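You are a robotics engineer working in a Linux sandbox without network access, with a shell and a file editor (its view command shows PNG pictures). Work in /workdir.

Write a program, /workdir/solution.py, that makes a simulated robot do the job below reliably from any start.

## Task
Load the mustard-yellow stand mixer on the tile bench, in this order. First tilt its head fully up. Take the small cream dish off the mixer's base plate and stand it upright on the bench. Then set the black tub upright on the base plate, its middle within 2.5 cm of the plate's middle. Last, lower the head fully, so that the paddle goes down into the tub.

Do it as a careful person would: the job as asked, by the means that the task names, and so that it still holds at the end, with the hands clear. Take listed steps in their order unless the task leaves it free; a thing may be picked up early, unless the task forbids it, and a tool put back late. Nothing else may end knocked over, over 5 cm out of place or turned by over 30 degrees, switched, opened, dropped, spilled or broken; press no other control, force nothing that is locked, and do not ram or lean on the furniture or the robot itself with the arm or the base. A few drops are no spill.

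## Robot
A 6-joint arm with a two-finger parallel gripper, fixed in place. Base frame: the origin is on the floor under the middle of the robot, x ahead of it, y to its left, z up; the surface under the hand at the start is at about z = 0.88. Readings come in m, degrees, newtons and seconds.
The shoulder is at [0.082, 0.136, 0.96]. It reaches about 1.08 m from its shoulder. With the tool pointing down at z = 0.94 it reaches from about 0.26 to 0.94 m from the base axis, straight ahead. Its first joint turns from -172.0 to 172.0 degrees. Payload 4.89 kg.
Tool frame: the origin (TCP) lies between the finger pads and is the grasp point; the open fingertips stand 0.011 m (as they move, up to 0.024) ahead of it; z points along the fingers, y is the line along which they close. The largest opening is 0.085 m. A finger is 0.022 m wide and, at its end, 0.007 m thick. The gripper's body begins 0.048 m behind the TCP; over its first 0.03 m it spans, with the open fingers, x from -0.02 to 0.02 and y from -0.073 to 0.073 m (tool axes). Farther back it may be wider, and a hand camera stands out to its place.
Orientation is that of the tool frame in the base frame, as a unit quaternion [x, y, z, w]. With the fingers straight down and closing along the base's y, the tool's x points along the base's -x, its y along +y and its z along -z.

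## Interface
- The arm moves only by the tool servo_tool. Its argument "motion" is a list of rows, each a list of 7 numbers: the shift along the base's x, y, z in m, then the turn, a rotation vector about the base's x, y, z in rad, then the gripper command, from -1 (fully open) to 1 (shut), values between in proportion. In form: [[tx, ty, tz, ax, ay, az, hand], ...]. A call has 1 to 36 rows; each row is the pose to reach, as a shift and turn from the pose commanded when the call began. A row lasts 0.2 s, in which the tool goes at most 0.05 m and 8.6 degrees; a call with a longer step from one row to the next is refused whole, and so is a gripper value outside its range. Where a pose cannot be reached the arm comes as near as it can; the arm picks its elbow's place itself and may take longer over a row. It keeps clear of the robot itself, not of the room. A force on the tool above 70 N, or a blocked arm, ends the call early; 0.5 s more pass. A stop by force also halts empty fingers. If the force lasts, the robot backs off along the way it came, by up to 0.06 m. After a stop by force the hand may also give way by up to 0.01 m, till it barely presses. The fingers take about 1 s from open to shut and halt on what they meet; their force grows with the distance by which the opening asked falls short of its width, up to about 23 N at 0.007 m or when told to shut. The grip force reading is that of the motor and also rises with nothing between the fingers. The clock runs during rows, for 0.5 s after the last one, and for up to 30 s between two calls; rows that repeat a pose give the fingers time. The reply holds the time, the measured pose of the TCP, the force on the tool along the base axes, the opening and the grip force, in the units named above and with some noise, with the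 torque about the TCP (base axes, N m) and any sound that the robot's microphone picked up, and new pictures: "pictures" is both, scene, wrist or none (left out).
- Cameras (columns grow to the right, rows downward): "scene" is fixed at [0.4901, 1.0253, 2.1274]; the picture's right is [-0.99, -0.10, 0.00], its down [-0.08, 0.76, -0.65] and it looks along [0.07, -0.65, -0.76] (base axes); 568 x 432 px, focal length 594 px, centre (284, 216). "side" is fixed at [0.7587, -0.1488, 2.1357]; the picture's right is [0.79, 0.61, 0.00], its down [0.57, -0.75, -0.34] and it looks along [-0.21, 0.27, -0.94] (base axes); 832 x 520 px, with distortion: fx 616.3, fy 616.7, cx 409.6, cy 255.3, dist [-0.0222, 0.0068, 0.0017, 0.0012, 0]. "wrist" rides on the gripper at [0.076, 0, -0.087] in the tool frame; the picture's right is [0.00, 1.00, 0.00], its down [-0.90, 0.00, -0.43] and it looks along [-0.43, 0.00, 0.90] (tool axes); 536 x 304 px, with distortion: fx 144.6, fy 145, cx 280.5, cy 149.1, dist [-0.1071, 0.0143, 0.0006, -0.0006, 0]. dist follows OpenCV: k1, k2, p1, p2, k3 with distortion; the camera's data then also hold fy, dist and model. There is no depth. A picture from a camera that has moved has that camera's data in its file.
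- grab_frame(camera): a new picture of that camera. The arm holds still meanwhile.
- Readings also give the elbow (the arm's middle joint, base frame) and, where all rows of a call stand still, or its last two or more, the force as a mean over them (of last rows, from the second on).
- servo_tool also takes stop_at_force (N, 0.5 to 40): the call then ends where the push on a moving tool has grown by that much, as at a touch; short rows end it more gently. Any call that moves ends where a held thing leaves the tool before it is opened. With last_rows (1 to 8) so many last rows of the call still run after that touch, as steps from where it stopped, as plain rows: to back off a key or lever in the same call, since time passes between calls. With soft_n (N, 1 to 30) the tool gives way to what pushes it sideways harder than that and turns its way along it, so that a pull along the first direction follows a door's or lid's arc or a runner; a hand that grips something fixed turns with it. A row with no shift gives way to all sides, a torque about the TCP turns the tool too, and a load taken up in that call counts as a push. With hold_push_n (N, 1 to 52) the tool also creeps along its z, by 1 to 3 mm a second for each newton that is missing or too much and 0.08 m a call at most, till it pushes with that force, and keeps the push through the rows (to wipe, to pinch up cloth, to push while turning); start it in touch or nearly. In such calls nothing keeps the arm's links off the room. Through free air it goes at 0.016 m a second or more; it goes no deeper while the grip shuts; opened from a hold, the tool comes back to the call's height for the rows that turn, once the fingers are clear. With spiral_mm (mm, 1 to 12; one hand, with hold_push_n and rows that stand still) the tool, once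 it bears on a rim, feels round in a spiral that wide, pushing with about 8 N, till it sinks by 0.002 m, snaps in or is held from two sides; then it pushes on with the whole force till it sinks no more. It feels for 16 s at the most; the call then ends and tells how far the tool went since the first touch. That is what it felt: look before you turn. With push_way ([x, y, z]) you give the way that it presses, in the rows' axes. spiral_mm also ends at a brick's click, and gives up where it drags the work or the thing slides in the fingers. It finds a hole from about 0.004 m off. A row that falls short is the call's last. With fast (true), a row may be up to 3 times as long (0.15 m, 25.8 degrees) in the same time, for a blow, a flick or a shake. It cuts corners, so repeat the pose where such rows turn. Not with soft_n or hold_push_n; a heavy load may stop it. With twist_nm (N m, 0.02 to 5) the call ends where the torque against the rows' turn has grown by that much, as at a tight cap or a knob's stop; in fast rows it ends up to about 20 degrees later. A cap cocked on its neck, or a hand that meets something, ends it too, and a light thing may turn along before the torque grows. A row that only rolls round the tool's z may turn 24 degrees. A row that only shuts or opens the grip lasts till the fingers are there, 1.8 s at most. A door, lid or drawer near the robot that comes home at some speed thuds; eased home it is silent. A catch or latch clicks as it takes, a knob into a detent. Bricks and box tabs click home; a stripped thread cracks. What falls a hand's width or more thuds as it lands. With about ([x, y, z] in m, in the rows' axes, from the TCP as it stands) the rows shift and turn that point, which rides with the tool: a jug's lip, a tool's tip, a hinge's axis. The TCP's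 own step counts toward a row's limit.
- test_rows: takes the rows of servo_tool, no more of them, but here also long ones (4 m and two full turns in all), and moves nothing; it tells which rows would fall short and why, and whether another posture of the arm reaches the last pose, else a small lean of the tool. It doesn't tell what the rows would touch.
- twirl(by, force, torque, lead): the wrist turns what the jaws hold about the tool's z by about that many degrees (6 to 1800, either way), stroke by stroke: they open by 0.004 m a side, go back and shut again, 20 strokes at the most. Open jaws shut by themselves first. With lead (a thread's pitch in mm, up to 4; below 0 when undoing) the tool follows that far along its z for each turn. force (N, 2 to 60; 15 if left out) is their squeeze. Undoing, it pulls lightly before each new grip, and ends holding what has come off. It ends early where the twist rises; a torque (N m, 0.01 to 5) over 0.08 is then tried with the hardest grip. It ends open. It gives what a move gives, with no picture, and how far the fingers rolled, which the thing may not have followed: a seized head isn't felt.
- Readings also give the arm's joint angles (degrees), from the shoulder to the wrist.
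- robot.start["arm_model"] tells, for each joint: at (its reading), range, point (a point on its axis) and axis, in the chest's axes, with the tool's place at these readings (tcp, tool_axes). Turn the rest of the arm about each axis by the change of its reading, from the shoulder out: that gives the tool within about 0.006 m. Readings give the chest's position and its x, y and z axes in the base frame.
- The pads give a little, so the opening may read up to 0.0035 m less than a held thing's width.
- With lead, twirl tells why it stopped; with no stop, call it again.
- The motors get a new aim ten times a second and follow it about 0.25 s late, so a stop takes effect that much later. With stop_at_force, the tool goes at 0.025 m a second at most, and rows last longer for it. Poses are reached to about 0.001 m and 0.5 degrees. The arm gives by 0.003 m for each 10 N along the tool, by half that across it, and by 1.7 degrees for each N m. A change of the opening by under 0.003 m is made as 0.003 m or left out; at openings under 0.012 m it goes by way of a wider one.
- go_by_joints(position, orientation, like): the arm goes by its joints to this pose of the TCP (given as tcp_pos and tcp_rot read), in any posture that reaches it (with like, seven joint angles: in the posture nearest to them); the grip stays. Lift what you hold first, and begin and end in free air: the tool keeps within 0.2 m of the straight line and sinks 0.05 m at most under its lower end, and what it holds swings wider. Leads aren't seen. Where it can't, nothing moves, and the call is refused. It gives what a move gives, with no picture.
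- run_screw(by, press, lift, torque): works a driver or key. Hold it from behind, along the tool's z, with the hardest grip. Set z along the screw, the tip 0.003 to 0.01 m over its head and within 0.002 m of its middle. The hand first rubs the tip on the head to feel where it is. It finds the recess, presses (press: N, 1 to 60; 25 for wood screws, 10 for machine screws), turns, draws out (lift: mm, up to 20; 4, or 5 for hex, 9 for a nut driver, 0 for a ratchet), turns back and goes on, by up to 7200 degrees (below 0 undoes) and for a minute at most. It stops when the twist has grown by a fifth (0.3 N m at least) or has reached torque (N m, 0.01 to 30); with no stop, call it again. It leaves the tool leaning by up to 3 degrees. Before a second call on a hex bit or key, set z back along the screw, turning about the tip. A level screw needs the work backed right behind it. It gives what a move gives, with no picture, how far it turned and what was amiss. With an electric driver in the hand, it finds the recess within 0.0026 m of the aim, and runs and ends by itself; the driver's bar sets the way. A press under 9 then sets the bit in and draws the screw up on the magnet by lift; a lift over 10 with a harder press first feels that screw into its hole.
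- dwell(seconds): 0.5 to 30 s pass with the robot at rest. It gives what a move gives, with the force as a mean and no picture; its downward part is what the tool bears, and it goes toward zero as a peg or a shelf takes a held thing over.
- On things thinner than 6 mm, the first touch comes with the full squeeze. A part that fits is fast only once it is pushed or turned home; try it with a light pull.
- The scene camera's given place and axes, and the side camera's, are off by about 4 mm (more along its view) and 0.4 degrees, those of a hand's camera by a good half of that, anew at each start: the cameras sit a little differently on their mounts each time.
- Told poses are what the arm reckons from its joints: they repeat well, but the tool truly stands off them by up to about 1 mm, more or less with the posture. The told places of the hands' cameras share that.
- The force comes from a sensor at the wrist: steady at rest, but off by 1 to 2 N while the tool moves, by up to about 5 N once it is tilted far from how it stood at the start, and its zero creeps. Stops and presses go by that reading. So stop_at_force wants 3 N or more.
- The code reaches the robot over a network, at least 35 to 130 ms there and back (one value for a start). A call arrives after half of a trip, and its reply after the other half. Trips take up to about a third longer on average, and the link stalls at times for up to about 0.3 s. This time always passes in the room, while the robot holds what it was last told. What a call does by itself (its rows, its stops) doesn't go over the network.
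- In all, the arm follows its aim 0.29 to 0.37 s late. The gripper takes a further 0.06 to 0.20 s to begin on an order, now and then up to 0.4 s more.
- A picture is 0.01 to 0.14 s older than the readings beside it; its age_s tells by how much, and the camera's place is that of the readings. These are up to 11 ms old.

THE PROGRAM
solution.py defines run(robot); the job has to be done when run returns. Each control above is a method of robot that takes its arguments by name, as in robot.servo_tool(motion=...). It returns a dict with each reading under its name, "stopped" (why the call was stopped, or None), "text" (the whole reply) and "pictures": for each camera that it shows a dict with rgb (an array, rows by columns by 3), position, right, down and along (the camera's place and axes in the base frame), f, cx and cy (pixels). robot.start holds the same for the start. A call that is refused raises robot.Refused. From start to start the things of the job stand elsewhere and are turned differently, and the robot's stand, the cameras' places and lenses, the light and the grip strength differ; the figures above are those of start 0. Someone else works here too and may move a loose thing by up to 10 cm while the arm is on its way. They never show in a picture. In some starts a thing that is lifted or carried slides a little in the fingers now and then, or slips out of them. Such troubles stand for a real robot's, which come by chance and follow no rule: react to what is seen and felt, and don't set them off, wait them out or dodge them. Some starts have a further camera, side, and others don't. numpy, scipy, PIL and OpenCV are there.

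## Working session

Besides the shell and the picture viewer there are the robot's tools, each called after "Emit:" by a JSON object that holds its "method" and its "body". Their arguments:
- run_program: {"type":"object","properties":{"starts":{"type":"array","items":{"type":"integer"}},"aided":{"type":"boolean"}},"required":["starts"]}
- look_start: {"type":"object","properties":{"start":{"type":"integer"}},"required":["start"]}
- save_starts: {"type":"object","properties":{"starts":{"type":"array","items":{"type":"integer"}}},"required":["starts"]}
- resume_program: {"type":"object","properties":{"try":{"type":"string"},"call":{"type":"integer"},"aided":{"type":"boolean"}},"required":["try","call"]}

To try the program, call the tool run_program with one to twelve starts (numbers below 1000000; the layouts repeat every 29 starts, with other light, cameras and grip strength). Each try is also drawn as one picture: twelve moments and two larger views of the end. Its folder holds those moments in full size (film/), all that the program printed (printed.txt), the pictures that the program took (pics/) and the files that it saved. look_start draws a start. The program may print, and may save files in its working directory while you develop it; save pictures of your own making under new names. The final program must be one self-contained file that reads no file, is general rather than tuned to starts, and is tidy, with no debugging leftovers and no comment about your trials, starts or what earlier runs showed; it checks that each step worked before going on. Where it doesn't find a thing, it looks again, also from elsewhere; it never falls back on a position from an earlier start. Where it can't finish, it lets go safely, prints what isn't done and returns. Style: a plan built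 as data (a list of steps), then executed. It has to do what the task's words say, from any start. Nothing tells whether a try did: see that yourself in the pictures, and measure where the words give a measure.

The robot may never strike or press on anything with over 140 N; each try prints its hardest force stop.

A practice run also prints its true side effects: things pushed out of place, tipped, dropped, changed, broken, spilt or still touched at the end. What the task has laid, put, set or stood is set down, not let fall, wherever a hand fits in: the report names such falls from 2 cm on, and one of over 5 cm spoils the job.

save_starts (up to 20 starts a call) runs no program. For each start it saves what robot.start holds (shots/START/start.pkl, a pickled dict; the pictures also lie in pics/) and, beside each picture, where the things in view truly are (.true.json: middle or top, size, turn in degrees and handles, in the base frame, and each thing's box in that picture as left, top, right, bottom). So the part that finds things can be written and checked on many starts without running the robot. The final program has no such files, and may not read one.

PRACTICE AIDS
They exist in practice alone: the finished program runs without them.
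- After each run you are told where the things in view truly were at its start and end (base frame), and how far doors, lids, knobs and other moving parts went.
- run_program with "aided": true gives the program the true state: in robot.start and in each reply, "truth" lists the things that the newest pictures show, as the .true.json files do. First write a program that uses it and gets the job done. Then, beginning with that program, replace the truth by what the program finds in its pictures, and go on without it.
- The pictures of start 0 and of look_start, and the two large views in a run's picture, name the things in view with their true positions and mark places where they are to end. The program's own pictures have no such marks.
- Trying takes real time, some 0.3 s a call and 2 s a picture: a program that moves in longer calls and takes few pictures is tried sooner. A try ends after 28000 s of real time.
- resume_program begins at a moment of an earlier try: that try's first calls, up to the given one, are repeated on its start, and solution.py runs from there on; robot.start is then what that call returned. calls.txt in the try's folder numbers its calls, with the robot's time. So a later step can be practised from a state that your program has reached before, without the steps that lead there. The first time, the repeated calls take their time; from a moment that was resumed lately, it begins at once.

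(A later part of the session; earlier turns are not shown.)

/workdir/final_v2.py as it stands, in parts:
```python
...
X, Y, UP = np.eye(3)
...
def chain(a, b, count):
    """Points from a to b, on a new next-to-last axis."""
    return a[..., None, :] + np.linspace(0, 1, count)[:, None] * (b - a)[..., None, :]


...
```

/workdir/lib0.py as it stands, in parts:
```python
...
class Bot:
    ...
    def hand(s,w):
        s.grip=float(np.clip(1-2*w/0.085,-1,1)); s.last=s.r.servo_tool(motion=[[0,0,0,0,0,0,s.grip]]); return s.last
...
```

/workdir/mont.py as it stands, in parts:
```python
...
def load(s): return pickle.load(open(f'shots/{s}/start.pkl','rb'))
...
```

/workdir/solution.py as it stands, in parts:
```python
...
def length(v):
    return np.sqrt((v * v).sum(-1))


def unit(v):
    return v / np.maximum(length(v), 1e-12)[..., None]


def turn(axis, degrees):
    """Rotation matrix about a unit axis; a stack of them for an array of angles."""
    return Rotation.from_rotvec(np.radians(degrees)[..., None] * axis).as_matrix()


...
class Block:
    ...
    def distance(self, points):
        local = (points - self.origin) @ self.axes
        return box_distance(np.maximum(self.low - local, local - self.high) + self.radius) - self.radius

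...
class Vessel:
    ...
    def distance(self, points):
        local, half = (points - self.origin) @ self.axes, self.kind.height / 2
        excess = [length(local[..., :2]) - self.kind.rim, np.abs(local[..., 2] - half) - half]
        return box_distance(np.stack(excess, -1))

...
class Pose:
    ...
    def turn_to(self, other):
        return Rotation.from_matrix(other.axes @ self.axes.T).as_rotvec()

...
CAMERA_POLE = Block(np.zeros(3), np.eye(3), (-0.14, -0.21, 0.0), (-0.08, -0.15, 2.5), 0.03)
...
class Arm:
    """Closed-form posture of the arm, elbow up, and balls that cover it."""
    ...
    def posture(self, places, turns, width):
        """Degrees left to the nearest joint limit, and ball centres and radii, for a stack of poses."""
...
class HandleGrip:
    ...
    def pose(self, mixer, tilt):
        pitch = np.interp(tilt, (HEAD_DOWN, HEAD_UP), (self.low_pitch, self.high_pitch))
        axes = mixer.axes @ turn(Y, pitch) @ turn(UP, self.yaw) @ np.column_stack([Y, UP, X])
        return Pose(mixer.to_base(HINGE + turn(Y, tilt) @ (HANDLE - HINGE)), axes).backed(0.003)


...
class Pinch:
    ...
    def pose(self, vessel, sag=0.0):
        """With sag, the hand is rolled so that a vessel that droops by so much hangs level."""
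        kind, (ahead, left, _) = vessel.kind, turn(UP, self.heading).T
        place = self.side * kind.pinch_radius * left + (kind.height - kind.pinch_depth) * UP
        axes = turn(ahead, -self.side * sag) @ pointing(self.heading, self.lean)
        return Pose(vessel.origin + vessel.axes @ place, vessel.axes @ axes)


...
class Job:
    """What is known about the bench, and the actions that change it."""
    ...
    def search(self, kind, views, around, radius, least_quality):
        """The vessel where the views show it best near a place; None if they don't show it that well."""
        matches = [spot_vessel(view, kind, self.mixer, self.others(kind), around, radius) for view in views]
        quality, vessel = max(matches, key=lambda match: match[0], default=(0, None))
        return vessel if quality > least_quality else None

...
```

Emit:
{"method": "run_program", "body": {"starts": [5033], "aided": true}}

```text
start 5033: the program ran to its end; ended at 7 s after 4 calls; force stops 0; side effects: none; picture: runs/016_start5033/film.png
truly, at the start (base frame, m): grout mixer head middle [0.338, 0.804, 1.175], turned to -0.0 degrees (shut 0.0, open 65.0); ramekin middle [0.297, 0.764, 0.923], turned -135.0 degrees; tile bench top top [0.587, 0.403, 0.88], turned -45.0 degrees; grout tub middle [0.028, 0.747, 0.928], turned -157.0 degrees; grout mixer base top [0.297, 0.764, 0.9], turned -45.0 degrees; scoring carriage middle [0.605, 0.173, 1.011], slid to 0.0 (shut 0.0, open 0.3); marked green tile middle [0.396, 0.24, 0.884], turned -45.0 degrees
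truly, at the end (base frame, m): grout mixer head middle [0.338, 0.804, 1.175], turned to -0.0 degrees (shut 0.0, open 65.0); ramekin middle [0.297, 0.764, 0.923], turned -135.0 degrees; tile bench top top [0.587, 0.403, 0.88], turned -45.0 degrees; grout tub middle [0.028, 0.747, 0.928], turned -157.0 degrees; grout mixer base top [0.297, 0.764, 0.9], turned -45.0 degrees; water measuring cup middle [0.12, 0.545, 0.935], turned -135.0 degrees; grout sponge middle [0.453, 0.523, 0.903]; marked green tile middle [0.396, 0.24, 0.884], turned -45.0 degrees; mixing paddle middle [0.297, 0.764, 1.011], turned to -0.0 degrees (shut 0.0, open 360.0)
truly, parts that move: grout mixer head turns from 0 (shut) to 65 (open) degrees: -0 at the start, -0 to -0 on the way, -0 at the end; scoring carriage slides from 0 (shut) to 300 (open) mm: 0 at the start, 0 to 0 on the way, 0 at the end; mixing paddle turns from 0 (shut) to 360 (open) degrees: -0 at the start, -0 to -0 on the way, -0 at the end
 would meet the robot's body; short by 0.019 m and 5.0 degrees; another posture of the arm reaches the last pose)", 'truth': [{'name': 'grout mixer head', 'centre': [0.338, 0.804, 1.175], 'handles': [[0.219, 0.686, 1.18]], 'moves': 'turns', 'axis': [-0.71, 0.71, 0.0], 'pivot': [0.431, 0.898, 1.13], 'now': -0.0, 'shut_open': [0.0, 65.0]}, {'name': 'ramekin', 'centre': [0.297, 0.764, 0.923], 'size': [0.09, 0.088, 0.046], 'yaw': -135.0, 'tilt': 0, 'foot_top_z': [0.9, 0.946]}, {'name': 'tile bench top', 'top': [0.587, 0.403, 0.88], 'size': [1.39, 0.64], 'yaw': -45.0}, {'name': 'grout tub', 'centre': [0.028, 0.747, 0.928], 'size': [0.148, 0.144, 0.095], 'yaw': -157.0, 'tilt': 0, 'foot_top_z': [0.88, 0.975]}, {'name': 'grout mixer base', 'top': [0.297, 0.764, 0.9], 'size': [0.17, 0.17], 'yaw':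 -45.0}, {'name': 'scoring carriage', 'centre': [0.605, 0.173, 1.011], 'handles': [[0.605, 0.173, 1.04]], 'moves': 'slides', 'axis': [0.71, -0.71, 0.0], 'now': 0.0, 'shut_open': [0.0, 0.3]}, {'name': 'marked green tile', 'centre': [0.396, 0.24, 0.884], 'size': [0.15, 0.075, 0.008], 'yaw': -45.0, 'tilt': 0, 'foot_top_z': [0.88, 0.888]}]}
the arm fell short
time_s: 5.7
tcp_pos: [0.2379, 0.4126, 1.2193]
tcp_rot: [0.071, 0.988, 0.125, 0.051]
contact_force: [-0.6, 0.5, 1.2]
ft_torque: [-0.1, -0.06, -0.03]
width: 0.0409
finger_force: 0.1
joint angles: [46.8, -16.9, 0.0, 98.1, 96.1, 85.5, 55.6]
elbow: [-0.0299, -0.085, 1.3671]
out of reach, approached as far as the arm can: row 14 (row 14: the arm would meet the robot's body; short by 0.019 m and 5.0 degrees)
joints allow a turn about the tool's z of: [110.0, -230.0]
chest position: [0.0002, 0.0001, 0.96]
chest axes: [[1.0, 0.0, 0.0], [0.0, 1.0, 0.0], [0.0, 0.0, 1.0]]
would fall short: row 1, 2, 3, 4, 5, 6, 7, 8, 9, 10, 11, 12, 13 (row 1: the arm would meet the robot's body; short by 0.004 m and 1.0 degrees; another posture of the arm reaches the last pose)
the arm fell short
time_s: 6.8
tcp_pos: [0.238, 0.4125, 1.2193]
tcp_rot: [0.071, 0.988, 0.125, 0.051]
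contact_force: [-1.0, 0.3, 1.3]
ft_torque: [-0.08, -0.12, -0.04]
width: 0.0409
finger_force: 0.1
joint angles: [46.8, -16.9, 0.0, 98.1, 96.1, 85.5, 55.6]
elbow: [-0.0299, -0.085, 1.3671]
out of reach, approached as far as the arm can: row 1 (row 1: the arm would meet the robot's body; short by 0.004 m and 1.0 degrees)
joints allow a turn about the tool's z of: [110.0, -230.0]
chest position: [0.0002, 0.0001, 0.96]
chest axes: [[1.0, 0.0, 0.0], [0.0, 1.0, 0.0], [0.0, 0.0, 1.0]]
```

```bash
cd /workdir; cp final_v2.py solution.py; ls runs | tr '\n' ' '; echo; python3 - <<'EOF'
import pickle,glob,os,numpy as np
for n in list(range(29)):
    f=f'shots/{n}/start.pkl'
    if not os.path.exists(f): continue
    s=pickle.load(open(f,'rb'))
    import json
    t=json.load(open(f'shots/{n}/pics/000_scene.true.json'))
    t=t if isinstance(t,list) else t.get('things',t)
    b=[x for x in t if x['name']=='grout mixer base']
    print(n, s['arm_model']['point'][0], s['chest position'], {k:np.round(p['position'],2).tolist() for k,p in s['pictures'].items() if k!='wrist'}, b and (b[0]['top'][:2], b[0]['yaw']))
EOF
```

```text
003_start0 004_start0 005_start0 006_start0 007_start12 007_start16 007_start18 007_start20 007_start4 007_start8 008_start16 008_start18 008_start26 008_start43 008_start5 008_start60 009_start117 009_start119 009_start123 009_start125 009_start126 009_start129 009_start131 009_start140 010_start11 010_start19 010_start6 011_start11 011_start17 011_start6 012_start1007 012_start1008 012_start1012 012_start1013 012_start1014 012_start2311 013_start1014 013_start2311 014_start5017 014_start5019 014_start5020 014_start5031 014_start5033 014_start5035 014_start5041 014_start5042 014_start5050 014_start5055 014_start5067 014_start5073 016_start5033 
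0 [0.06, 0.0, 0.0] [0.0001, 0.0, 0.9601] {'scene': [0.49, 1.03, 2.13], 'side': [0.76, -0.15, 2.14]} ([0.7, 0.28], -90.0)
1 [0.06, 0.0, 0.0] [-0.0001, 0.0001, 0.9599] {'scene': [0.41, 0.88, 2.25], 'side': [0.54, -0.16, 2.17]} ([0.7, 0.28], -90.0)
2 [0.06, 0.0, 0.0] [0.0001, 0.0, 0.96] {'scene': [-0.11, 0.8, 2.12], 'side': [0.48, 0.03, 2.15]} ([0.7, 0.38], -90.0)
3 [0.06, 0.0, 0.0] [0.0003, -0.0001, 0.9601] {'scene': [-0.14, 0.8, 2.11], 'side': [0.66, -0.19, 2.09]} ([0.7, 0.33], -90.0)
4 [0.06, 0.0, 0.0] [-0.0, 0.0002, 0.9598] {'scene': [0.93, 0.4, 2.23], 'side': [0.33, -0.33, 2.17]} ([0.693, -0.297], -135.0)
5 [0.06, 0.0, 0.0] [-0.0, 0.0001, 0.96] {'scene': [1.17, -0.03, 1.81], 'side': [0.86, 0.52, 2.18]} ([0.693, -0.297], -135.0)
6 [0.06, 0.0, 0.0] [-0.0, 0.0001, 0.9599] {'scene': [0.51, 0.87, 1.75], 'side': [0.7, -0.23, 2.09]} ([0.7, 0.28], -90.0)
7 [0.06, 0.0, 0.0] [0.0001, -0.0001, 0.9599] {'scene': [-0.07, -0.52, 2.02], 'side': [0.45, -0.11, 2.21]} ([0.764, -0.226], -135.0)
8 [0.06, 0.0, 0.0] [-0.0, -0.0, 0.9601] {'scene': [0.04, 0.76, 1.82], 'side': [0.65, -0.01, 2.13]} ([0.75, 0.48], -90.0)
9 [0.06, 0.0, 0.0] [0.0001, 0.0, 0.9599] {'scene': [0.14, 0.67, 1.84], 'side': [0.61, -0.28, 2.11]} ([0.75, 0.33], -90.0)
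10 [0.06, 0.0, 0.0] [0.0001, 0.0003, 0.9602] {'scene': [-0.26, -0.7, 1.78], 'side': [0.4, -0.4, 2.21]} ([0.728, -0.262], -135.0)
11 [0.06, 0.0, 0.0] [0.0001, 0.0002, 0.9599] {'scene': [-0.12, 0.36, 1.9], 'side': [0.48, -0.16, 2.11]} ([0.7, 0.38], -90.0)
12 [0.06, 0.0, 0.0] [-0.0001, 0.0, 0.9602] {'scene': [0.81, 0.23, 1.93], 'side': [0.25, -0.52, 2.14]} ([0.693, -0.297], -135.0)
13 [0.06, 0.0, 0.0] [0.0, 0.0, 0.96] {'scene': [1.11, 0.32, 1.79], 'side': [0.44, -0.06, 2.18]} ([0.799, -0.191], -135.0)
14 [0.06, 0.0, 0.0] [0.0, -0.0001, 0.9602] {'scene': [-0.02, 0.48, 1.95], 'side': [0.52, -0.07, 2.14]} ([0.65, 0.43], -90.0)
15 [0.06, 0.0, 0.0] [0.0, 0.0, 0.9601] {'scene': [-0.13, -0.57, 1.9], 'side': [0.31, 0.1, 2.17]} ([0.764, -0.226], -135.0)
16 [0.06, 0.0, 0.0] [-0.0, 0.0001, 0.96] {'scene': [0.7, -0.01, 1.87], 'side': [0.01, 0.43, 2.12]} ([0.297, 0.764], -45.0)
17 [0.06, 0.0, 0.0] [-0.0001, 0.0, 0.9599] {'scene': [0.74, 0.28, 1.94], 'side': [0.25, -0.47, 2.15]} ([0.693, -0.297], -135.0)
18 [0.06, 0.0, 0.0] [-0.0001, -0.0, 0.96] {'scene': [1.35, 0.07, 1.78], 'side': [0.7, -0.41, 2.16]} ([0.87, -0.191], -135.0)
19 [0.06, 0.0, 0.0] [-0.0001, 0.0001, 0.9599] {'scene': [0.51, 0.89, 2.24], 'side': [0.78, -0.03, 2.16]} ([0.7, 0.28], -90.0)
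20 [0.06, 0.0, 0.0] [-0.0, 0.0, 0.9601] {'scene': [0.38, 0.98, 1.72], 'side': [0.56, -0.1, 2.12]} ([0.8, 0.38], -90.0)
21 [0.06, 0.0, 0.0] [-0.0001, -0.0001, 0.9599] {'scene': [-0.35, -0.76, 2.16], 'side': [0.27, -0.58, 2.13]} ([0.693, -0.297], -135.0)
22 [0.06, 0.0, 0.0] [-0.0001, 0.0001, 0.9599] {'scene': [0.94, 0.27, 1.85], 'side': [0.22, -0.25, 2.15]} ([0.693, -0.297], -135.0)
23 [0.06, 0.0, 0.0] [-0.0, -0.0001, 0.96] {'scene': [0.87, 0.48, 2.19], 'side': [0.25, -0.32, 2.17]} ([0.693, -0.297], -135.0)
24 [0.06, 0.0, 0.0] [0.0002, 0.0, 0.9601] {'scene': [-0.37, 0.94, 1.71], 'side': [0.61, 0.4, 2.1]} ([0.297, 0.764], -45.0)
25 [0.06, 0.0, 0.0] [0.0001, 0.0, 0.9599] {'scene': [1.15, 0.45, 2.03], 'side': [0.32, -0.45, 2.17]} ([0.693, -0.297], -135.0)
26 [0.06, 0.0, 0.0] [-0.0001, -0.0001, 0.9602] {'scene': [0.8, 0.31, 1.94], 'side': [0.25, -0.56, 2.15]} ([0.764, -0.297], -135.0)
27 [0.06, 0.0, 0.0] [-0.0001, 0.0001, 0.96] {'scene': [0.67, 0.52, 1.89], 'side': [0.19, -0.49, 2.17]} ([0.764, -0.226], -135.0)
28 [0.06, 0.0, 0.0] [0.0, 0.0, 0.9601] {'scene': [0.89, 0.25, 1.95], 'side': [0.16, -0.39, 2.14]} ([0.764, -0.297], -135.0)
```

View /workdir/shots/5033/pics/000_side.png

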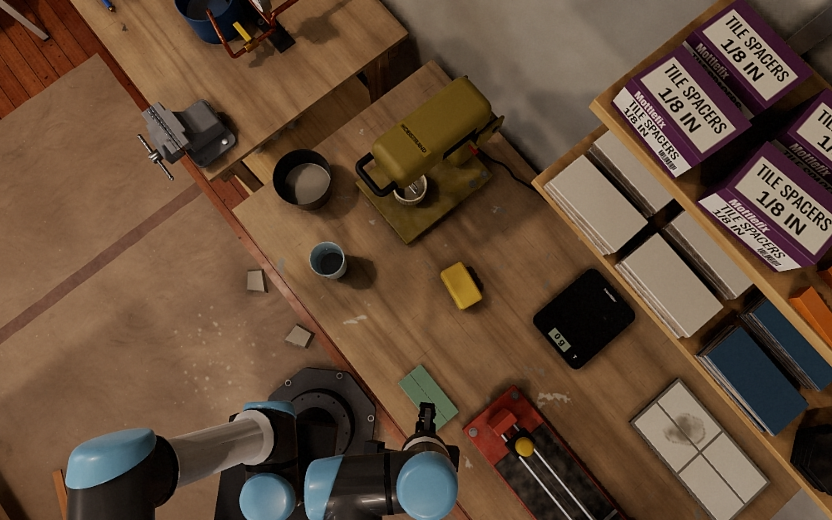

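```bash
cd /workdir; head -12 runs/007_start16/log.txt | cut -c1-220; echo; head -30 runs/008_start16/log.txt | cut -c1-220; grep -n "POLE" runs/00[78]_start16/solution.py; python3 - <<'EOF'
from PIL import Image
import glob
ims=[Image.open(f'shots/{n}/pics/000_scene.png').resize((426,324)) for n in (0,1,4,5,6,12,13,17,18,19,20,25)]
W=Image.new('RGB',(426*4,324*3))
for i,im in enumerate(ims): W.paste(im,((i%4)*426,(i//4)*324))
W.save('v/body.png')
EOF
```

```text
  grip HandleGrip(low_pitch=20, high_pitch=20, yaw=0) 0.1s
  route [[-206.8, -0.0, 1215.2]] 0.0s
   t4.9 n18  p [-292.5, -277.8, 1223.2] err 290.9 F [-1.4, -1.5, -0.2] w 0.0405 0.1 q [31, -27, 0, 109, 106, 77, 49] the arm fell short
Trying to tilt the head fully up: the arm did not get there: the arm fell short
  grip HandleGrip(low_pitch=20, high_pitch=20, yaw=0) 0.1s
  route [[-206.8, -0.0, 1215.2]] 0.0s
   t6.0 n11  p [-291.3, -277.1, 1223.5] err 289.8 F [-1.4, -1.3, -0.3] w 0.0405 0.0 q [31, -27, 0, 109, 106, 77, 50] the arm fell short
Trying to tilt the head fully up: the arm did not get there: the arm fell short
  grip HandleGrip(low_pitch=20, high_pitch=20, yaw=0) 0.1s
  route [[-206.8, -0.0, 1215.2]] 0.0s
   t7.1 n11  p [-291.3, -277.1, 1223.5] err 289.8 F [-1.3, -1.3, -0.3] w 0.0405 0.0 q [31, -27, 0, 109, 106, 77, 50] the arm fell short
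Trying to tilt the head fully up: the arm did not get there: the arm fell short

  grip HandleGrip(low_pitch=20, high_pitch=20, yaw=0) 0.1s
  route [[-200.0, -0.0, 1220.0], [-206.8, -0.0, 1215.2]] 0.2s
   t11.6 n35  p [-206.5, 0.6, 1214.7] err 0.8 F [-2.6, -2.3, -1.3] w 0.0405 0.0 q [81, 7, 0, 110, 182, 124, 104] 
   look #0 wrist
  mixer True [295.3, 765.6] 44.59 -0.27 ('ERR', [0.4, 2.3], np.float64(-0.41), np.float64(-0.27))
   t13.8 n3  p [-150.1, -0.3, 1193.1] err 0.7 F [-3.5, -2.2, -0.7] w 0.0405 0.1 q [78, 14, 0, 105, 185, 122, 103] 
   t16.6 n10 6.0 p [-112.7, 0.2, 1179.3] err 0.5 F [-3.3, -2.5, -1.4] w 0.0405 0.1 q [76, 18, 0, 102, 187, 119, 102] 
   t18.6 n1  p [-112.1, 0.0, 1181.0] err 1.7 F [-2.4, -0.1, 2.7] w 0.0156 38.0 q [76, 18, 0, 102, 187, 119, 102] 
   t20.4 n5 40.0 p [-109.9, 0.1, 1194.1] err 6.4 F [-6.6, -7.6, -16.2] w 0.0156 37.7 q [76, 17, 0, 100, 183, 119, 102] 
   t23.0 n9 20.0 p [-99.1, 0.3, 1235.7] err 5.9 F [-9.5, -9.5, -13.7] w 0.0156 37.8 q [75, 16, 0, 95, 177, 118, 102] 
   t25.6 n9 20.0 p [-82.5, 0.0, 1274.9] err 5.8 F [-9.9, -10.5, -12.9] w 0.0156 37.8 q [74, 16, 0, 89, 171, 118, 101] 
   t28.2 n9 20.0 p [-59.2, 0.6, 1311.4] err 5.0 F [-10.3, -9.8, -10.9] w 0.0156 37.7 q [73, 17, 0, 82, 166, 116, 101] 
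   t30.9 n9 20.0 p [-31.4, 0.7, 1343.7] err 4.8 F [-10.6, -8.1, -11.0] w 0.0156 38.4 q [72, 19, 0, 74, 160, 115, 100] 
   t33.5 n9 20.0 p [0.8, 0.9, 1371.4] err 4.8 F [-10.0, -8.5, -9.8] w 0.0156 38.1 q [70, 23, 0, 65, 155, 114, 100] 
   t36.1 n9 20.0 p [36.9, 1.2, 1394.4] err 4.6 F [-10.6, -8.1, -10.6] w 0.0156 37.5 q [69, 28, 0, 54, 150, 113, 99] 
   t38.7 n9 20.0 p [75.0, 1.4, 1412.4] err 4.5 F [-11.8, -6.5, -8.8] w 0.0156 37.8 q [68, 34, 0, 41, 144, 112, 99] 
   t40.3 n4 20.0 p [89.5, 1.5, 1417.4] err 3.7 F [-11.4, -8.2, -8.3] w 0.0156 37.2 q [67, 37, 0, 36, 141, 111, 99] 
   t41.3 n1 20.0 p [92.4, 1.6, 1418.2] err 3.6 F [-10.3, -9.5, -7.3] w 0.0156 38.2 q [67, 38, 0, 35, 141, 111, 99] 
   t42.3 n1 20.0 p [95.0, 1.6, 1419.1] err 4.1 F [-12.0, -8.3, -8.1] w 0.0156 38.0 q [67, 39, 0, 34, 140, 111, 98] 
   t43.3 n1 20.0 p [98.3, 1.8, 1420.2] err 3.9 F [-11.2, -8.2, -8.1] w 0.0156 37.9 q [67, 39, 0, 32, 140, 111, 98] 
   t44.3 n1 20.0 p [101.3, 1.6, 1421.0] err 3.8 F [-11.0, -8.6, -7.5] w 0.0156 37.4 q [67, 40, 0, 31, 139, 111, 98] 
   t45.5 n1 20.0 p [104.2, 1.8, 1422.0] err 4.0 F [-10.4, -8.5, -7.9] w 0.0156 37.8 q [67, 41, 0, 30, 138, 111, 98] 
   t46.5 n1 20.0 p [107.3, 1.7, 1422.7] err 4.0 F [-10.4, -8.3, -7.1] w 0.0156 37.4 q [67, 42, 0, 28, 138, 111, 98] 
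   t47.5 n1 20.0 p [107.6, 1.7, 1422.7] err 6.7 F [-15.6, -16.8, -12.7] w 0.0156 38.4 q [67, 42, 0, 28, 138, 111, 98] 
   t49.7 n1  p [107.6, 1.8, 1422.6] err 6.8 F [-2.9, -2.6, -1.7] w 0.04 0.1 q [67, 42, 0, 28, 138, 111, 98] 
   t51.3 n4  p [14.4, 2.5, 1457.0] err 0.9 F [-3.2, -2.8, -1.4] w 0.04 0.0 q [70, 27, 0, 46, 141, 114, 100] 
   look #1 wrist
  mixer True [296.3, 768.5] 44.0 64.18 ('ERR', [3.2, 3.7], np.float64(-1.0), np.float64(-0.82))
  route [[-240.0, -0.0, 1170.0]] 0.0s
   t55.4 n15  p [-240.1, 0.2, 1169.6] err 0.5 F [-0.4, -0.5, -0.3] w 0.04 0.0 q [61, 5, 0, 86, 99, 66, 109] 
runs/008_start16/solution.py:280:CAMERA_POLE = Block(np.zeros(3), np.eye(3), (-0.14, -0.21, 0.0), (-0.08, -0.15, 2.5), 0.03)
runs/008_start16/solution.py:616:        fixed = [CAMERA_POLE] + [Block(mixer.origin, mixer.axes, low, high) for low, high in KEEP_OUT]
```

View /workdir/v/body.png

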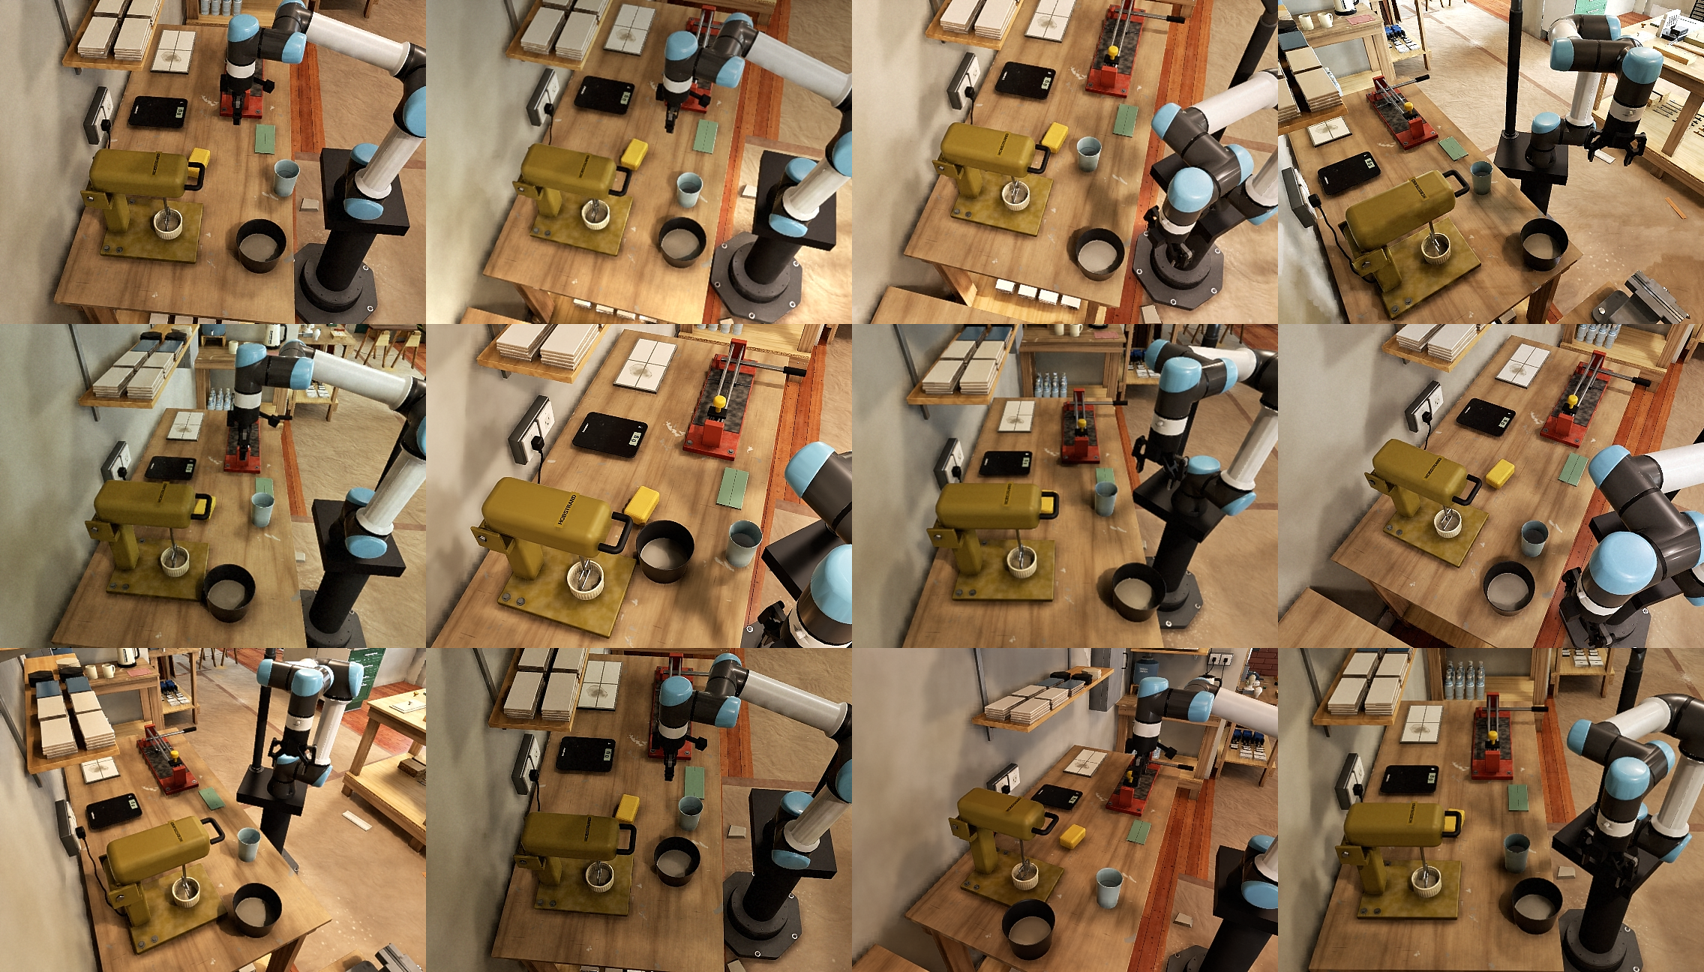

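```bash
cd /workdir; cat > diag_shim.py <<'EOF'

def _fk(start, q):
    m=start['arm_model']; p=np.array(m['tcp'],float); R=np.array(m['tool_axes'],float).T
    for j in reversed(range(7)):
        ax=np.array(m['axis'][j],float)
        if length(ax)<0.5: continue
        T=turn(unit(ax), q[j]-m['at'][j]); o=np.array(m['point'][j])
        p=o+T@(p-o); R=T@R
    return Pose(p+start['chest position'], R)
def run(robot):
    import re, json
    job=Job(robot); hand=job.hand; q0=robot.start['joint angles']
    out=[]
    def Q(s,l,b): return [s,l,0,b,l+b,90,q0[6]]
    for b in (60,90,120):
      for s in range(-10,121,5):
        lifts=np.linspace(10,-48,30)
        qs=[Q(q0[0],10,b)]+[Q(q0[0]+(s-q0[0])*k/4,10,b) for k in (1,2,3,4)]+[Q(s,l,b) for l in lifts]
        poses=[_fk(robot.start,q) for q in qs]
        rows=[[*(pose.place - hand.aim.place), *hand.aim.turn_to(pose), 0.0] for pose in poses]
        r=robot.test_rows(motion=np.array(rows).tolist())
        t=r['text']
        if b==60 and s in(-10,40): print({k:v for k,v in r.items() if k not in('pictures','truth')})
        m=re.search(r'\(row (\d+): ([^;]*);',t)
        out.append((b,s,m and int(m.group(1)),m and qs[int(m.group(1))-1][1],m and m.group(2),t))
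    json.dump(out,open('probe.json','w'))
EOF
cat final_v2.py diag_shim.py > solution.py
```

```text
(no output)
```

Emit:
{"method": "run_program", "body": {"starts": [5033], "aided": true}}

```text
start 5033: the program ran to its end; ended at 7 s after 81 calls; force stops 0; side effects: none; picture: runs/017_start5033/film.png
truly, at the start (base frame, m): grout mixer head middle [0.338, 0.804, 1.175], turned to -0.0 degrees (shut 0.0, open 65.0); ramekin middle [0.297, 0.764, 0.923], turned -135.0 degrees; tile bench top top [0.587, 0.403, 0.88], turned -45.0 degrees; grout tub middle [0.028, 0.747, 0.928], turned -157.0 degrees; grout mixer base top [0.297, 0.764, 0.9], turned -45.0 degrees; scoring carriage middle [0.605, 0.173, 1.011], slid to 0.0 (shut 0.0, open 0.3); marked green tile middle [0.396, 0.24, 0.884], turned -45.0 degrees
truly, at the end (base frame, m): grout mixer head middle [0.338, 0.804, 1.175], turned to -0.0 degrees (shut 0.0, open 65.0); ramekin middle [0.297, 0.764, 0.923], turned -135.0 degrees; tile bench top top [0.587, 0.403, 0.88], turned -45.0 degrees; grout tub middle [0.028, 0.747, 0.928], turned -157.0 degrees; grout mixer base top [0.297, 0.764, 0.9], turned -45.0 degrees; scoring carriage middle [0.605, 0.173, 1.011], slid to 0.0 (shut 0.0, open 0.3); marked green tile middle [0.396, 0.24, 0.884], turned -45.0 degrees
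truly, parts that move: grout mixer head turns from 0 (shut) to 65 (open) degrees: -0 at the start, -0 to -0 on the way, -0 at the end; scoring carriage slides from 0 (shut) to 300 (open) mm: 0 at the start, 0 to 0 on the way, 0 at the end
{'stopped': None, 'text': 'every row is in reach', 'every row is in reach': ''}
{'stopped': None, 'text': "would fall short: row 21, 22, 23, 24, 25, 26, 27, 28, 29, 30, 31, 32, 33, 34, 35 (row 21: the arm would meet the robot's body; short by 0.008 m and 0.0 degrees; no clear posture reaches the last pose from here; it does with the tool turned by [-4.0, -14.0, 0.0] degrees about the base axes)", 'would fall short': "row 21, 22, 23, 24, 25, 26, 27, 28, 29, 30, 31, 32, 33, 34, 35 (row 21: the arm would meet the robot's body; short by 0.008 m and 0.0 degrees; no clear posture reaches the last pose from here; it does with the tool turned by [-4.0, -14.0, 0.0] degrees about the base axes)"}
```

```bash
cd /workdir; cp final_v2.py solution.py; cat > t17.py <<'EOF'
import json, pickle, numpy as np
exec(open('final_v2.py').read()); exec(open('diag_shim.py').read())
st=pickle.load(open('shots/5033/start.pkl','rb')); arm=Arm(st); q0=st['joint angles']
o=json.load(open('runs/017_start5033/probe.json'))
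for b,s,row,l,why,t in o:
    if row is None: print(b,s,'free'); continue
    p=_fk(st,[s,l,0,b,l+b,90,q0[6]])
    lee,c,r=arm.posture(p.place,p.axes,0.04); d=CAMERA_POLE.distance(c)-r
    print(b,s,row,round(l),why[:40],'| model gap',round(d.min(),3),d.argmin(),'elbow',np.round(c[6],3), t.split('(row')[0][-40:])
EOF
python3 t17.py
```

```text
60 -10 free
60 -5 29 -36 the arm would meet the robot's body | model gap 0.091 14 elbow [-0.189  0.022  1.304] l short: row 29, 30, 31, 32, 33, 34, 35 
60 0 29 -36 the arm would meet the robot's body | model gap 0.085 14 elbow [-0.19   0.     1.304] l short: row 29, 30, 31, 32, 33, 34, 35 
60 5 28 -34 the arm would meet the robot's body | model gap 0.08 8 elbow [-0.177 -0.021  1.312] ort: row 28, 29, 30, 31, 32, 33, 34, 35 
60 10 28 -34 the arm would meet the robot's body | model gap 0.063 8 elbow [-0.174 -0.041  1.312] ort: row 28, 29, 30, 31, 32, 33, 34, 35 
60 15 27 -32 the arm would meet the robot's body | model gap 0.045 7 elbow [-0.157 -0.058  1.32 ]  row 27, 28, 29, 30, 31, 32, 33, 34, 35 
60 20 27 -32 the arm would meet the robot's body | model gap 0.026 6 elbow [-0.151 -0.077  1.32 ]  row 27, 28, 29, 30, 31, 32, 33, 34, 35 
60 25 27 -32 the arm would meet the robot's body | model gap 0.006 6 elbow [-0.144 -0.095  1.32 ]  row 27, 28, 29, 30, 31, 32, 33, 34, 35 
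60 30 26 -30 the arm would meet the robot's body | model gap -0.01 6 elbow [-0.124 -0.106  1.328]  26, 27, 28, 29, 30, 31, 32, 33, 34, 35 
60 35 23 -24 the arm would meet the robot's body | model gap 0.001 6 elbow [-0.081 -0.099  1.348]  26, 27, 28, 29, 30, 31, 32, 33, 34, 35 
60 40 21 -20 the arm would meet the robot's body | model gap 0.02 6 elbow [-0.051 -0.093  1.359]  26, 27, 28, 29, 30, 31, 32, 33, 34, 35 
60 45 21 -20 the arm would meet the robot's body | model gap 0.018 6 elbow [-0.043 -0.103  1.359]  26, 27, 28, 29, 30, 31, 32, 33, 34, 35 
60 50 20 -18 the arm would meet the robot's body | model gap 0.032 6 elbow [-0.024 -0.101  1.364]  26, 27, 28, 29, 30, 31, 32, 33, 34, 35 
60 55 20 -18 the arm would meet the robot's body | model gap 0.034 6 elbow [-0.015 -0.107  1.364]  26, 27, 28, 29, 30, 31, 32, 33, 34, 35 
60 60 20 -18 the arm would meet the robot's body | model gap 0.038 5 elbow [-0.005 -0.114  1.364]  26, 27, 28, 29, 30, 31, 32, 33, 34, 35 
60 65 20 -18 the arm would meet the robot's body | model gap 0.022 5 elbow [ 0.005 -0.119  1.364]  26, 27, 28, 29, 30, 31, 32, 33, 34, 35 
60 70 20 -18 the arm would meet the robot's body | model gap 0.006 5 elbow [ 0.015 -0.123  1.364]  26, 27, 28, 29, 30, 31, 32, 33, 34, 35 
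60 75 19 -16 the arm would meet the robot's body | model gap 0.005 5 elbow [ 0.03  -0.113  1.368]  26, 27, 28, 29, 30, 31, 32, 33, 34, 35 
60 80 18 -14 the arm would meet the robot's body | model gap 0.006 5 elbow [ 0.042 -0.101  1.372]  26, 27, 28, 29, 30, 31, 32, 33, 34, 35 
60 85 17 -12 the arm would meet the robot's body | model gap 0.009 5 elbow [ 0.053 -0.088  1.376]  26, 27, 28, 29, 30, 31, 32, 33, 34, 35 
60 90 16 -10 the arm would meet the robot's body | model gap 0.013 5 elbow [ 0.06  -0.074  1.378]  26, 27, 28, 29, 30, 31, 32, 33, 34, 35 
60 95 16 -10 the arm would meet the robot's body | model gap 0.004 5 elbow [ 0.067 -0.073  1.378]  26, 27, 28, 29, 30, 31, 32, 33, 34, 35 
60 100 15 -8 the arm would meet the robot's body | model gap 0.01 5 elbow [ 0.07  -0.058  1.381]  26, 27, 28, 29, 30, 31, 32, 33, 34, 35 
60 105 14 -6 the arm would meet the robot's body | model gap 0.014 5 elbow [ 0.072 -0.043  1.383]  26, 27, 28, 29, 30, 31, 32, 33, 34, 35 
60 110 13 -4 the arm would meet the robot's body | model gap 0.019 5 elbow [ 0.07  -0.028  1.384]  26, 27, 28, 29, 30, 31, 32, 33, 34, 35 
60 115 12 -2 the arm would meet the robot's body | model gap 0.022 5 elbow [ 0.066 -0.013  1.385]  26, 27, 28, 29, 30, 31, 32, 33, 34, 35 
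60 120 10 2 the arm would meet the robot's body | model gap 0.024 0 elbow [0.053 0.013 1.385]  26, 27, 28, 29, 30, 31, 32, 33, 34, 35 
90 -10 free
90 -5 free
90 0 free
90 5 free
90 10 free
90 15 free
90 20 free
90 25 35 -48 the arm would meet the robot's body | model gap 0.007 8 elbow [-0.226 -0.133  1.244] would fall short: row 35 
90 30 27 -32 the arm would meet the robot's body | model gap -0.013 6 elbow [-0.135 -0.113  1.32 ]  row 27, 28, 29, 30, 31, 32, 33, 34, 35 
90 35 22 -22 the arm would meet the robot's body | model gap 0.012 6 elbow [-0.07  -0.091  1.354]  26, 27, 28, 29, 30, 31, 32, 33, 34, 35 
90 40 21 -20 the arm would meet the robot's body | model gap 0.02 6 elbow [-0.051 -0.093  1.359]  26, 27, 28, 29, 30, 31, 32, 33, 34, 35 
90 45 20 -18 the arm would meet the robot's body | model gap 0.032 6 elbow [-0.033 -0.093  1.364]  26, 27, 28, 29, 30, 31, 32, 33, 34, 35 
90 50 20 -18 the arm would meet the robot's body | model gap 0.032 6 elbow [-0.024 -0.101  1.364]  26, 27, 28, 29, 30, 31, 32, 33, 34, 35 
90 55 20 -18 the arm would meet the robot's body | model gap 0.034 6 elbow [-0.015 -0.107  1.364]  26, 27, 28, 29, 30, 31, 32, 33, 34, 35 
90 60 20 -18 the arm would meet the robot's body | model gap 0.038 5 elbow [-0.005 -0.114  1.364]  26, 27, 28, 29, 30, 31, 32, 33, 34, 35 
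90 65 20 -18 the arm would meet the robot's body | model gap 0.022 5 elbow [ 0.005 -0.119  1.364]  26, 27, 28, 29, 30, 31, 32, 33, 34, 35 
90 70 20 -18 the arm would meet the robot's body | model gap 0.006 5 elbow [ 0.015 -0.123  1.364]  26, 27, 28, 29, 30, 31, 32, 33, 34, 35 
90 75 19 -16 the arm would meet the robot's body | model gap 0.005 5 elbow [ 0.03  -0.113  1.368]  26, 27, 28, 29, 30, 31, 32, 33, 34, 35 
90 80 18 -14 the arm would meet the robot's body | model gap 0.006 5 elbow [ 0.042 -0.101  1.372]  26, 27, 28, 29, 30, 31, 32, 33, 34, 35 
90 85 17 -12 the arm would meet the robot's body | model gap 0.009 5 elbow [ 0.053 -0.088  1.376]  26, 27, 28, 29, 30, 31, 32, 33, 34, 35 
90 90 16 -10 the arm would meet the robot's body | model gap 0.013 5 elbow [ 0.06  -0.074  1.378]  26, 27, 28, 29, 30, 31, 32, 33, 34, 35 
90 95 16 -10 the arm would meet the robot's body | model gap 0.004 5 elbow [ 0.067 -0.073  1.378]  26, 27, 28, 29, 30, 31, 32, 33, 34, 35 
90 100 15 -8 the arm would meet the robot's body | model gap 0.01 5 elbow [ 0.07  -0.058  1.381]  26, 27, 28, 29, 30, 31, 32, 33, 34, 35 
90 105 14 -6 the arm would meet the robot's body | model gap 0.014 5 elbow [ 0.072 -0.043  1.383]  26, 27, 28, 29, 30, 31, 32, 33, 34, 35 
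90 110 13 -4 the arm would meet the robot's body | model gap 0.019 5 elbow [ 0.07  -0.028  1.384]  26, 27, 28, 29, 30, 31, 32, 33, 34, 35 
90 115 12 -2 the arm would meet the robot's body | model gap 0.022 5 elbow [ 0.066 -0.013  1.385]  26, 27, 28, 29, 30, 31, 32, 33, 34, 35 
90 120 11 0 the arm would meet the robot's body | model gap 0.024 5 elbow [0.06  0.    1.385]  26, 27, 28, 29, 30, 31, 32, 33, 34, 35 
120 -10 free
120 -5 free
120 0 free
120 5 free
120 10 free
120 15 free
120 20 free
120 25 free
120 30 27 -32 the arm would meet the robot's body | model gap -0.013 6 elbow [-0.135 -0.113  1.32 ]  row 27, 28, 29, 30, 31, 32, 33, 34, 35 
120 35 22 -22 the arm would meet the robot's body | model gap 0.012 6 elbow [-0.07  -0.091  1.354]  26, 27, 28, 29, 30, 31, 32, 33, 34, 35 
120 40 21 -20 the arm would meet the robot's body | model gap 0.02 6 elbow [-0.051 -0.093  1.359]  26, 27, 28, 29, 30, 31, 32, 33, 34, 35 
120 45 20 -18 the arm would meet the robot's body | model gap 0.032 6 elbow [-0.033 -0.093  1.364]  26, 27, 28, 29, 30, 31, 32, 33, 34, 35 
120 50 20 -18 the arm would meet the robot's body | model gap 0.032 6 elbow [-0.024 -0.101  1.364]  26, 27, 28, 29, 30, 31, 32, 33, 34, 35 
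120 55 20 -18 the arm would meet the robot's body | model gap 0.034 6 elbow [-0.015 -0.107  1.364]  26, 27, 28, 29, 30, 31, 32, 33, 34, 35 
120 60 20 -18 the arm would meet the robot's body | model gap 0.038 5 elbow [-0.005 -0.114  1.364]  26, 27, 28, 29, 30, 31, 32, 33, 34, 35 
120 65 20 -18 the arm would meet the robot's body | model gap 0.022 5 elbow [ 0.005 -0.119  1.364]  26, 27, 28, 29, 30, 31, 32, 33, 34, 35 
120 70 20 -18 the arm would meet the robot's body | model gap 0.006 5 elbow [ 0.015 -0.123  1.364]  26, 27, 28, 29, 30, 31, 32, 33, 34, 35 
120 75 19 -16 the arm would meet the robot's body | model gap 0.005 5 elbow [ 0.03  -0.113  1.368]  26, 27, 28, 29, 30, 31, 32, 33, 34, 35 
120 80 18 -14 the arm would meet the robot's body | model gap 0.006 5 elbow [ 0.042 -0.101  1.372]  26, 27, 28, 29, 30, 31, 32, 33, 34, 35 
120 85 17 -12 the arm would meet the robot's body | model gap 0.009 5 elbow [ 0.053 -0.088  1.376]  26, 27, 28, 29, 30, 31, 32, 33, 34, 35 
120 90 17 -12 the arm would meet the robot's body | model gap -0.001 5 elbow [ 0.06  -0.088  1.376]  26, 27, 28, 29, 30, 31, 32, 33, 34, 35 
120 95 16 -10 the arm would meet the robot's body | model gap 0.004 5 elbow [ 0.067 -0.073  1.378]  26, 27, 28, 29, 30, 31, 32, 33, 34, 35 
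120 100 15 -8 the arm would meet the robot's body | model gap 0.01 5 elbow [ 0.07  -0.058  1.381]  26, 27, 28, 29, 30, 31, 32, 33, 34, 35 
120 105 14 -6 the arm would meet the robot's body | model gap 0.014 5 elbow [ 0.072 -0.043  1.383]  26, 27, 28, 29, 30, 31, 32, 33, 34, 35 
120 110 13 -4 the arm would meet the robot's body | model gap 0.019 5 elbow [ 0.07  -0.028  1.384]  26, 27, 28, 29, 30, 31, 32, 33, 34, 35 
120 115 12 -2 the arm would meet the robot's body | model gap 0.022 5 elbow [ 0.066 -0.013  1.385]  26, 27, 28, 29, 30, 31, 32, 33, 34, 35 
120 120 11 0 the arm would meet the robot's body | model gap 0.024 5 elbow [0.06  0.    1.385]  26, 27, 28, 29, 30, 31, 32, 33, 34, 35 
```

```bash
cd /workdir; cat > t18.py <<'EOF'
import json, pickle, numpy as np
from scipy.optimize import least_squares
exec(open('final_v2.py').read()); exec(open('diag_shim.py').read())
st=pickle.load(open('shots/5033/start.pkl','rb')); arm=Arm(st); q0=st['joint angles']
o=json.load(open('runs/017_start5033/probe.json'))
pts=[(s,l+1) for b,s,row,l,why,t in o if b==90 and row and s>=30]+[(46.8,-16.9),(31,-27)]
def gap(s,l,px,py,r_el,lo,hi,r_up):
    s,l=np.radians([s,l]); ah=np.array([np.cos(s),np.sin(s),0]); ac=np.cross(UP,ah)
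    el=arm.base+arm.upper*(np.sin(l)*ah+np.cos(l)*UP)
    a=chain(el+lo*ac,el+hi*ac,20); b=chain(arm.base+arm.shoulder_offset*ac,el+arm.shoulder_offset*ac,20)
    d=lambda c: np.hypot(c[:,0]-px,c[:,1]-py).min()
    return min(d(a)-r_el,d(b)-r_up)
r=least_squares(lambda v:[gap(s,l,*v) for s,l in pts],[-0.11,-0.18,0.10,0.02,0.14,0.08])
print(r.x.round(4), r.fun.round(4), arm.shoulder_offset)
r=least_squares(lambda v:[gap(s,l,v[0],v[1],v[2],0,arm.shoulder_offset,0.08) for s,l in pts],[-0.11,-0.18,0.10])
print(r.x.round(4), r.fun.round(4))
EOF
python3 t18.py; ls runs/014_start5020/pics | head -30; python3 - <<'EOF'
from PIL import Image
import glob
fs=sorted(glob.glob('/workdir/runs/014_start5020/pics/*.png'))[:10]
print(fs)
fs=[f for f in fs if 'wrist' in f][1:7]
W=Image.new('RGB',(536*3,304*2))
for i,f in enumerate(fs): W.paste(Image.open(f),((i%3)*536,(i//3)*304))
W.save('/workdir/v/m5020.png')
EOF
```

```text
[-0.0701 -0.1835  0.1008  0.0054  0.204   0.113 ] [-0.0006 -0.0001  0.0002  0.006   0.0021  0.0002 -0.0008 -0.0035 -0.0079
  0.0003  0.0026  0.0028  0.0044 -0.0076 -0.0043 -0.0007  0.0028  0.0031
  0.0004  0.005  -0.0043] 0.13800452
[-0.0663 -0.1498  0.0681] [ 0.0069 -0.0054 -0.0037  0.0051  0.0039  0.0031  0.0008 -0.003  -0.0081
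 -0.0004  0.0039  0.0032  0.0042 -0.0081 -0.005  -0.0015  0.002   0.005
  0.0012  0.005  -0.0043]
000_scene.json
000_scene.png
000_side.json
000_side.png
000_wrist.json
000_wrist.png
003_wrist.json
003_wrist.png
005_wrist.json
005_wrist.png
007_wrist.json
007_wrist.png
016_wrist.json
016_wrist.png
018_wrist.json
018_wrist.png
021_wrist.json
021_wrist.png
047_wrist.json
047_wrist.png
050_wrist.json
050_wrist.png
051_scene.json
051_scene.png
052_side.json
052_side.png
054_wrist.json
054_wrist.png
055_scene.json
055_scene.png
['/workdir/runs/014_start5020/pics/000_scene.png', '/workdir/runs/014_start5020/pics/000_side.png', '/workdir/runs/014_start5020/pics/000_wrist.png', '/workdir/runs/014_start5020/pics/003_wrist.png', '/workdir/runs/014_start5020/pics/005_wrist.png', '/workdir/runs/014_start5020/pics/007_wrist.png', '/workdir/runs/014_start5020/pics/016_wrist.png', '/workdir/runs/014_start5020/pics/018_wrist.png', '/workdir/runs/014_start5020/pics/021_wrist.png', '/workdir/runs/014_start5020/pics/047_wrist.png']
```

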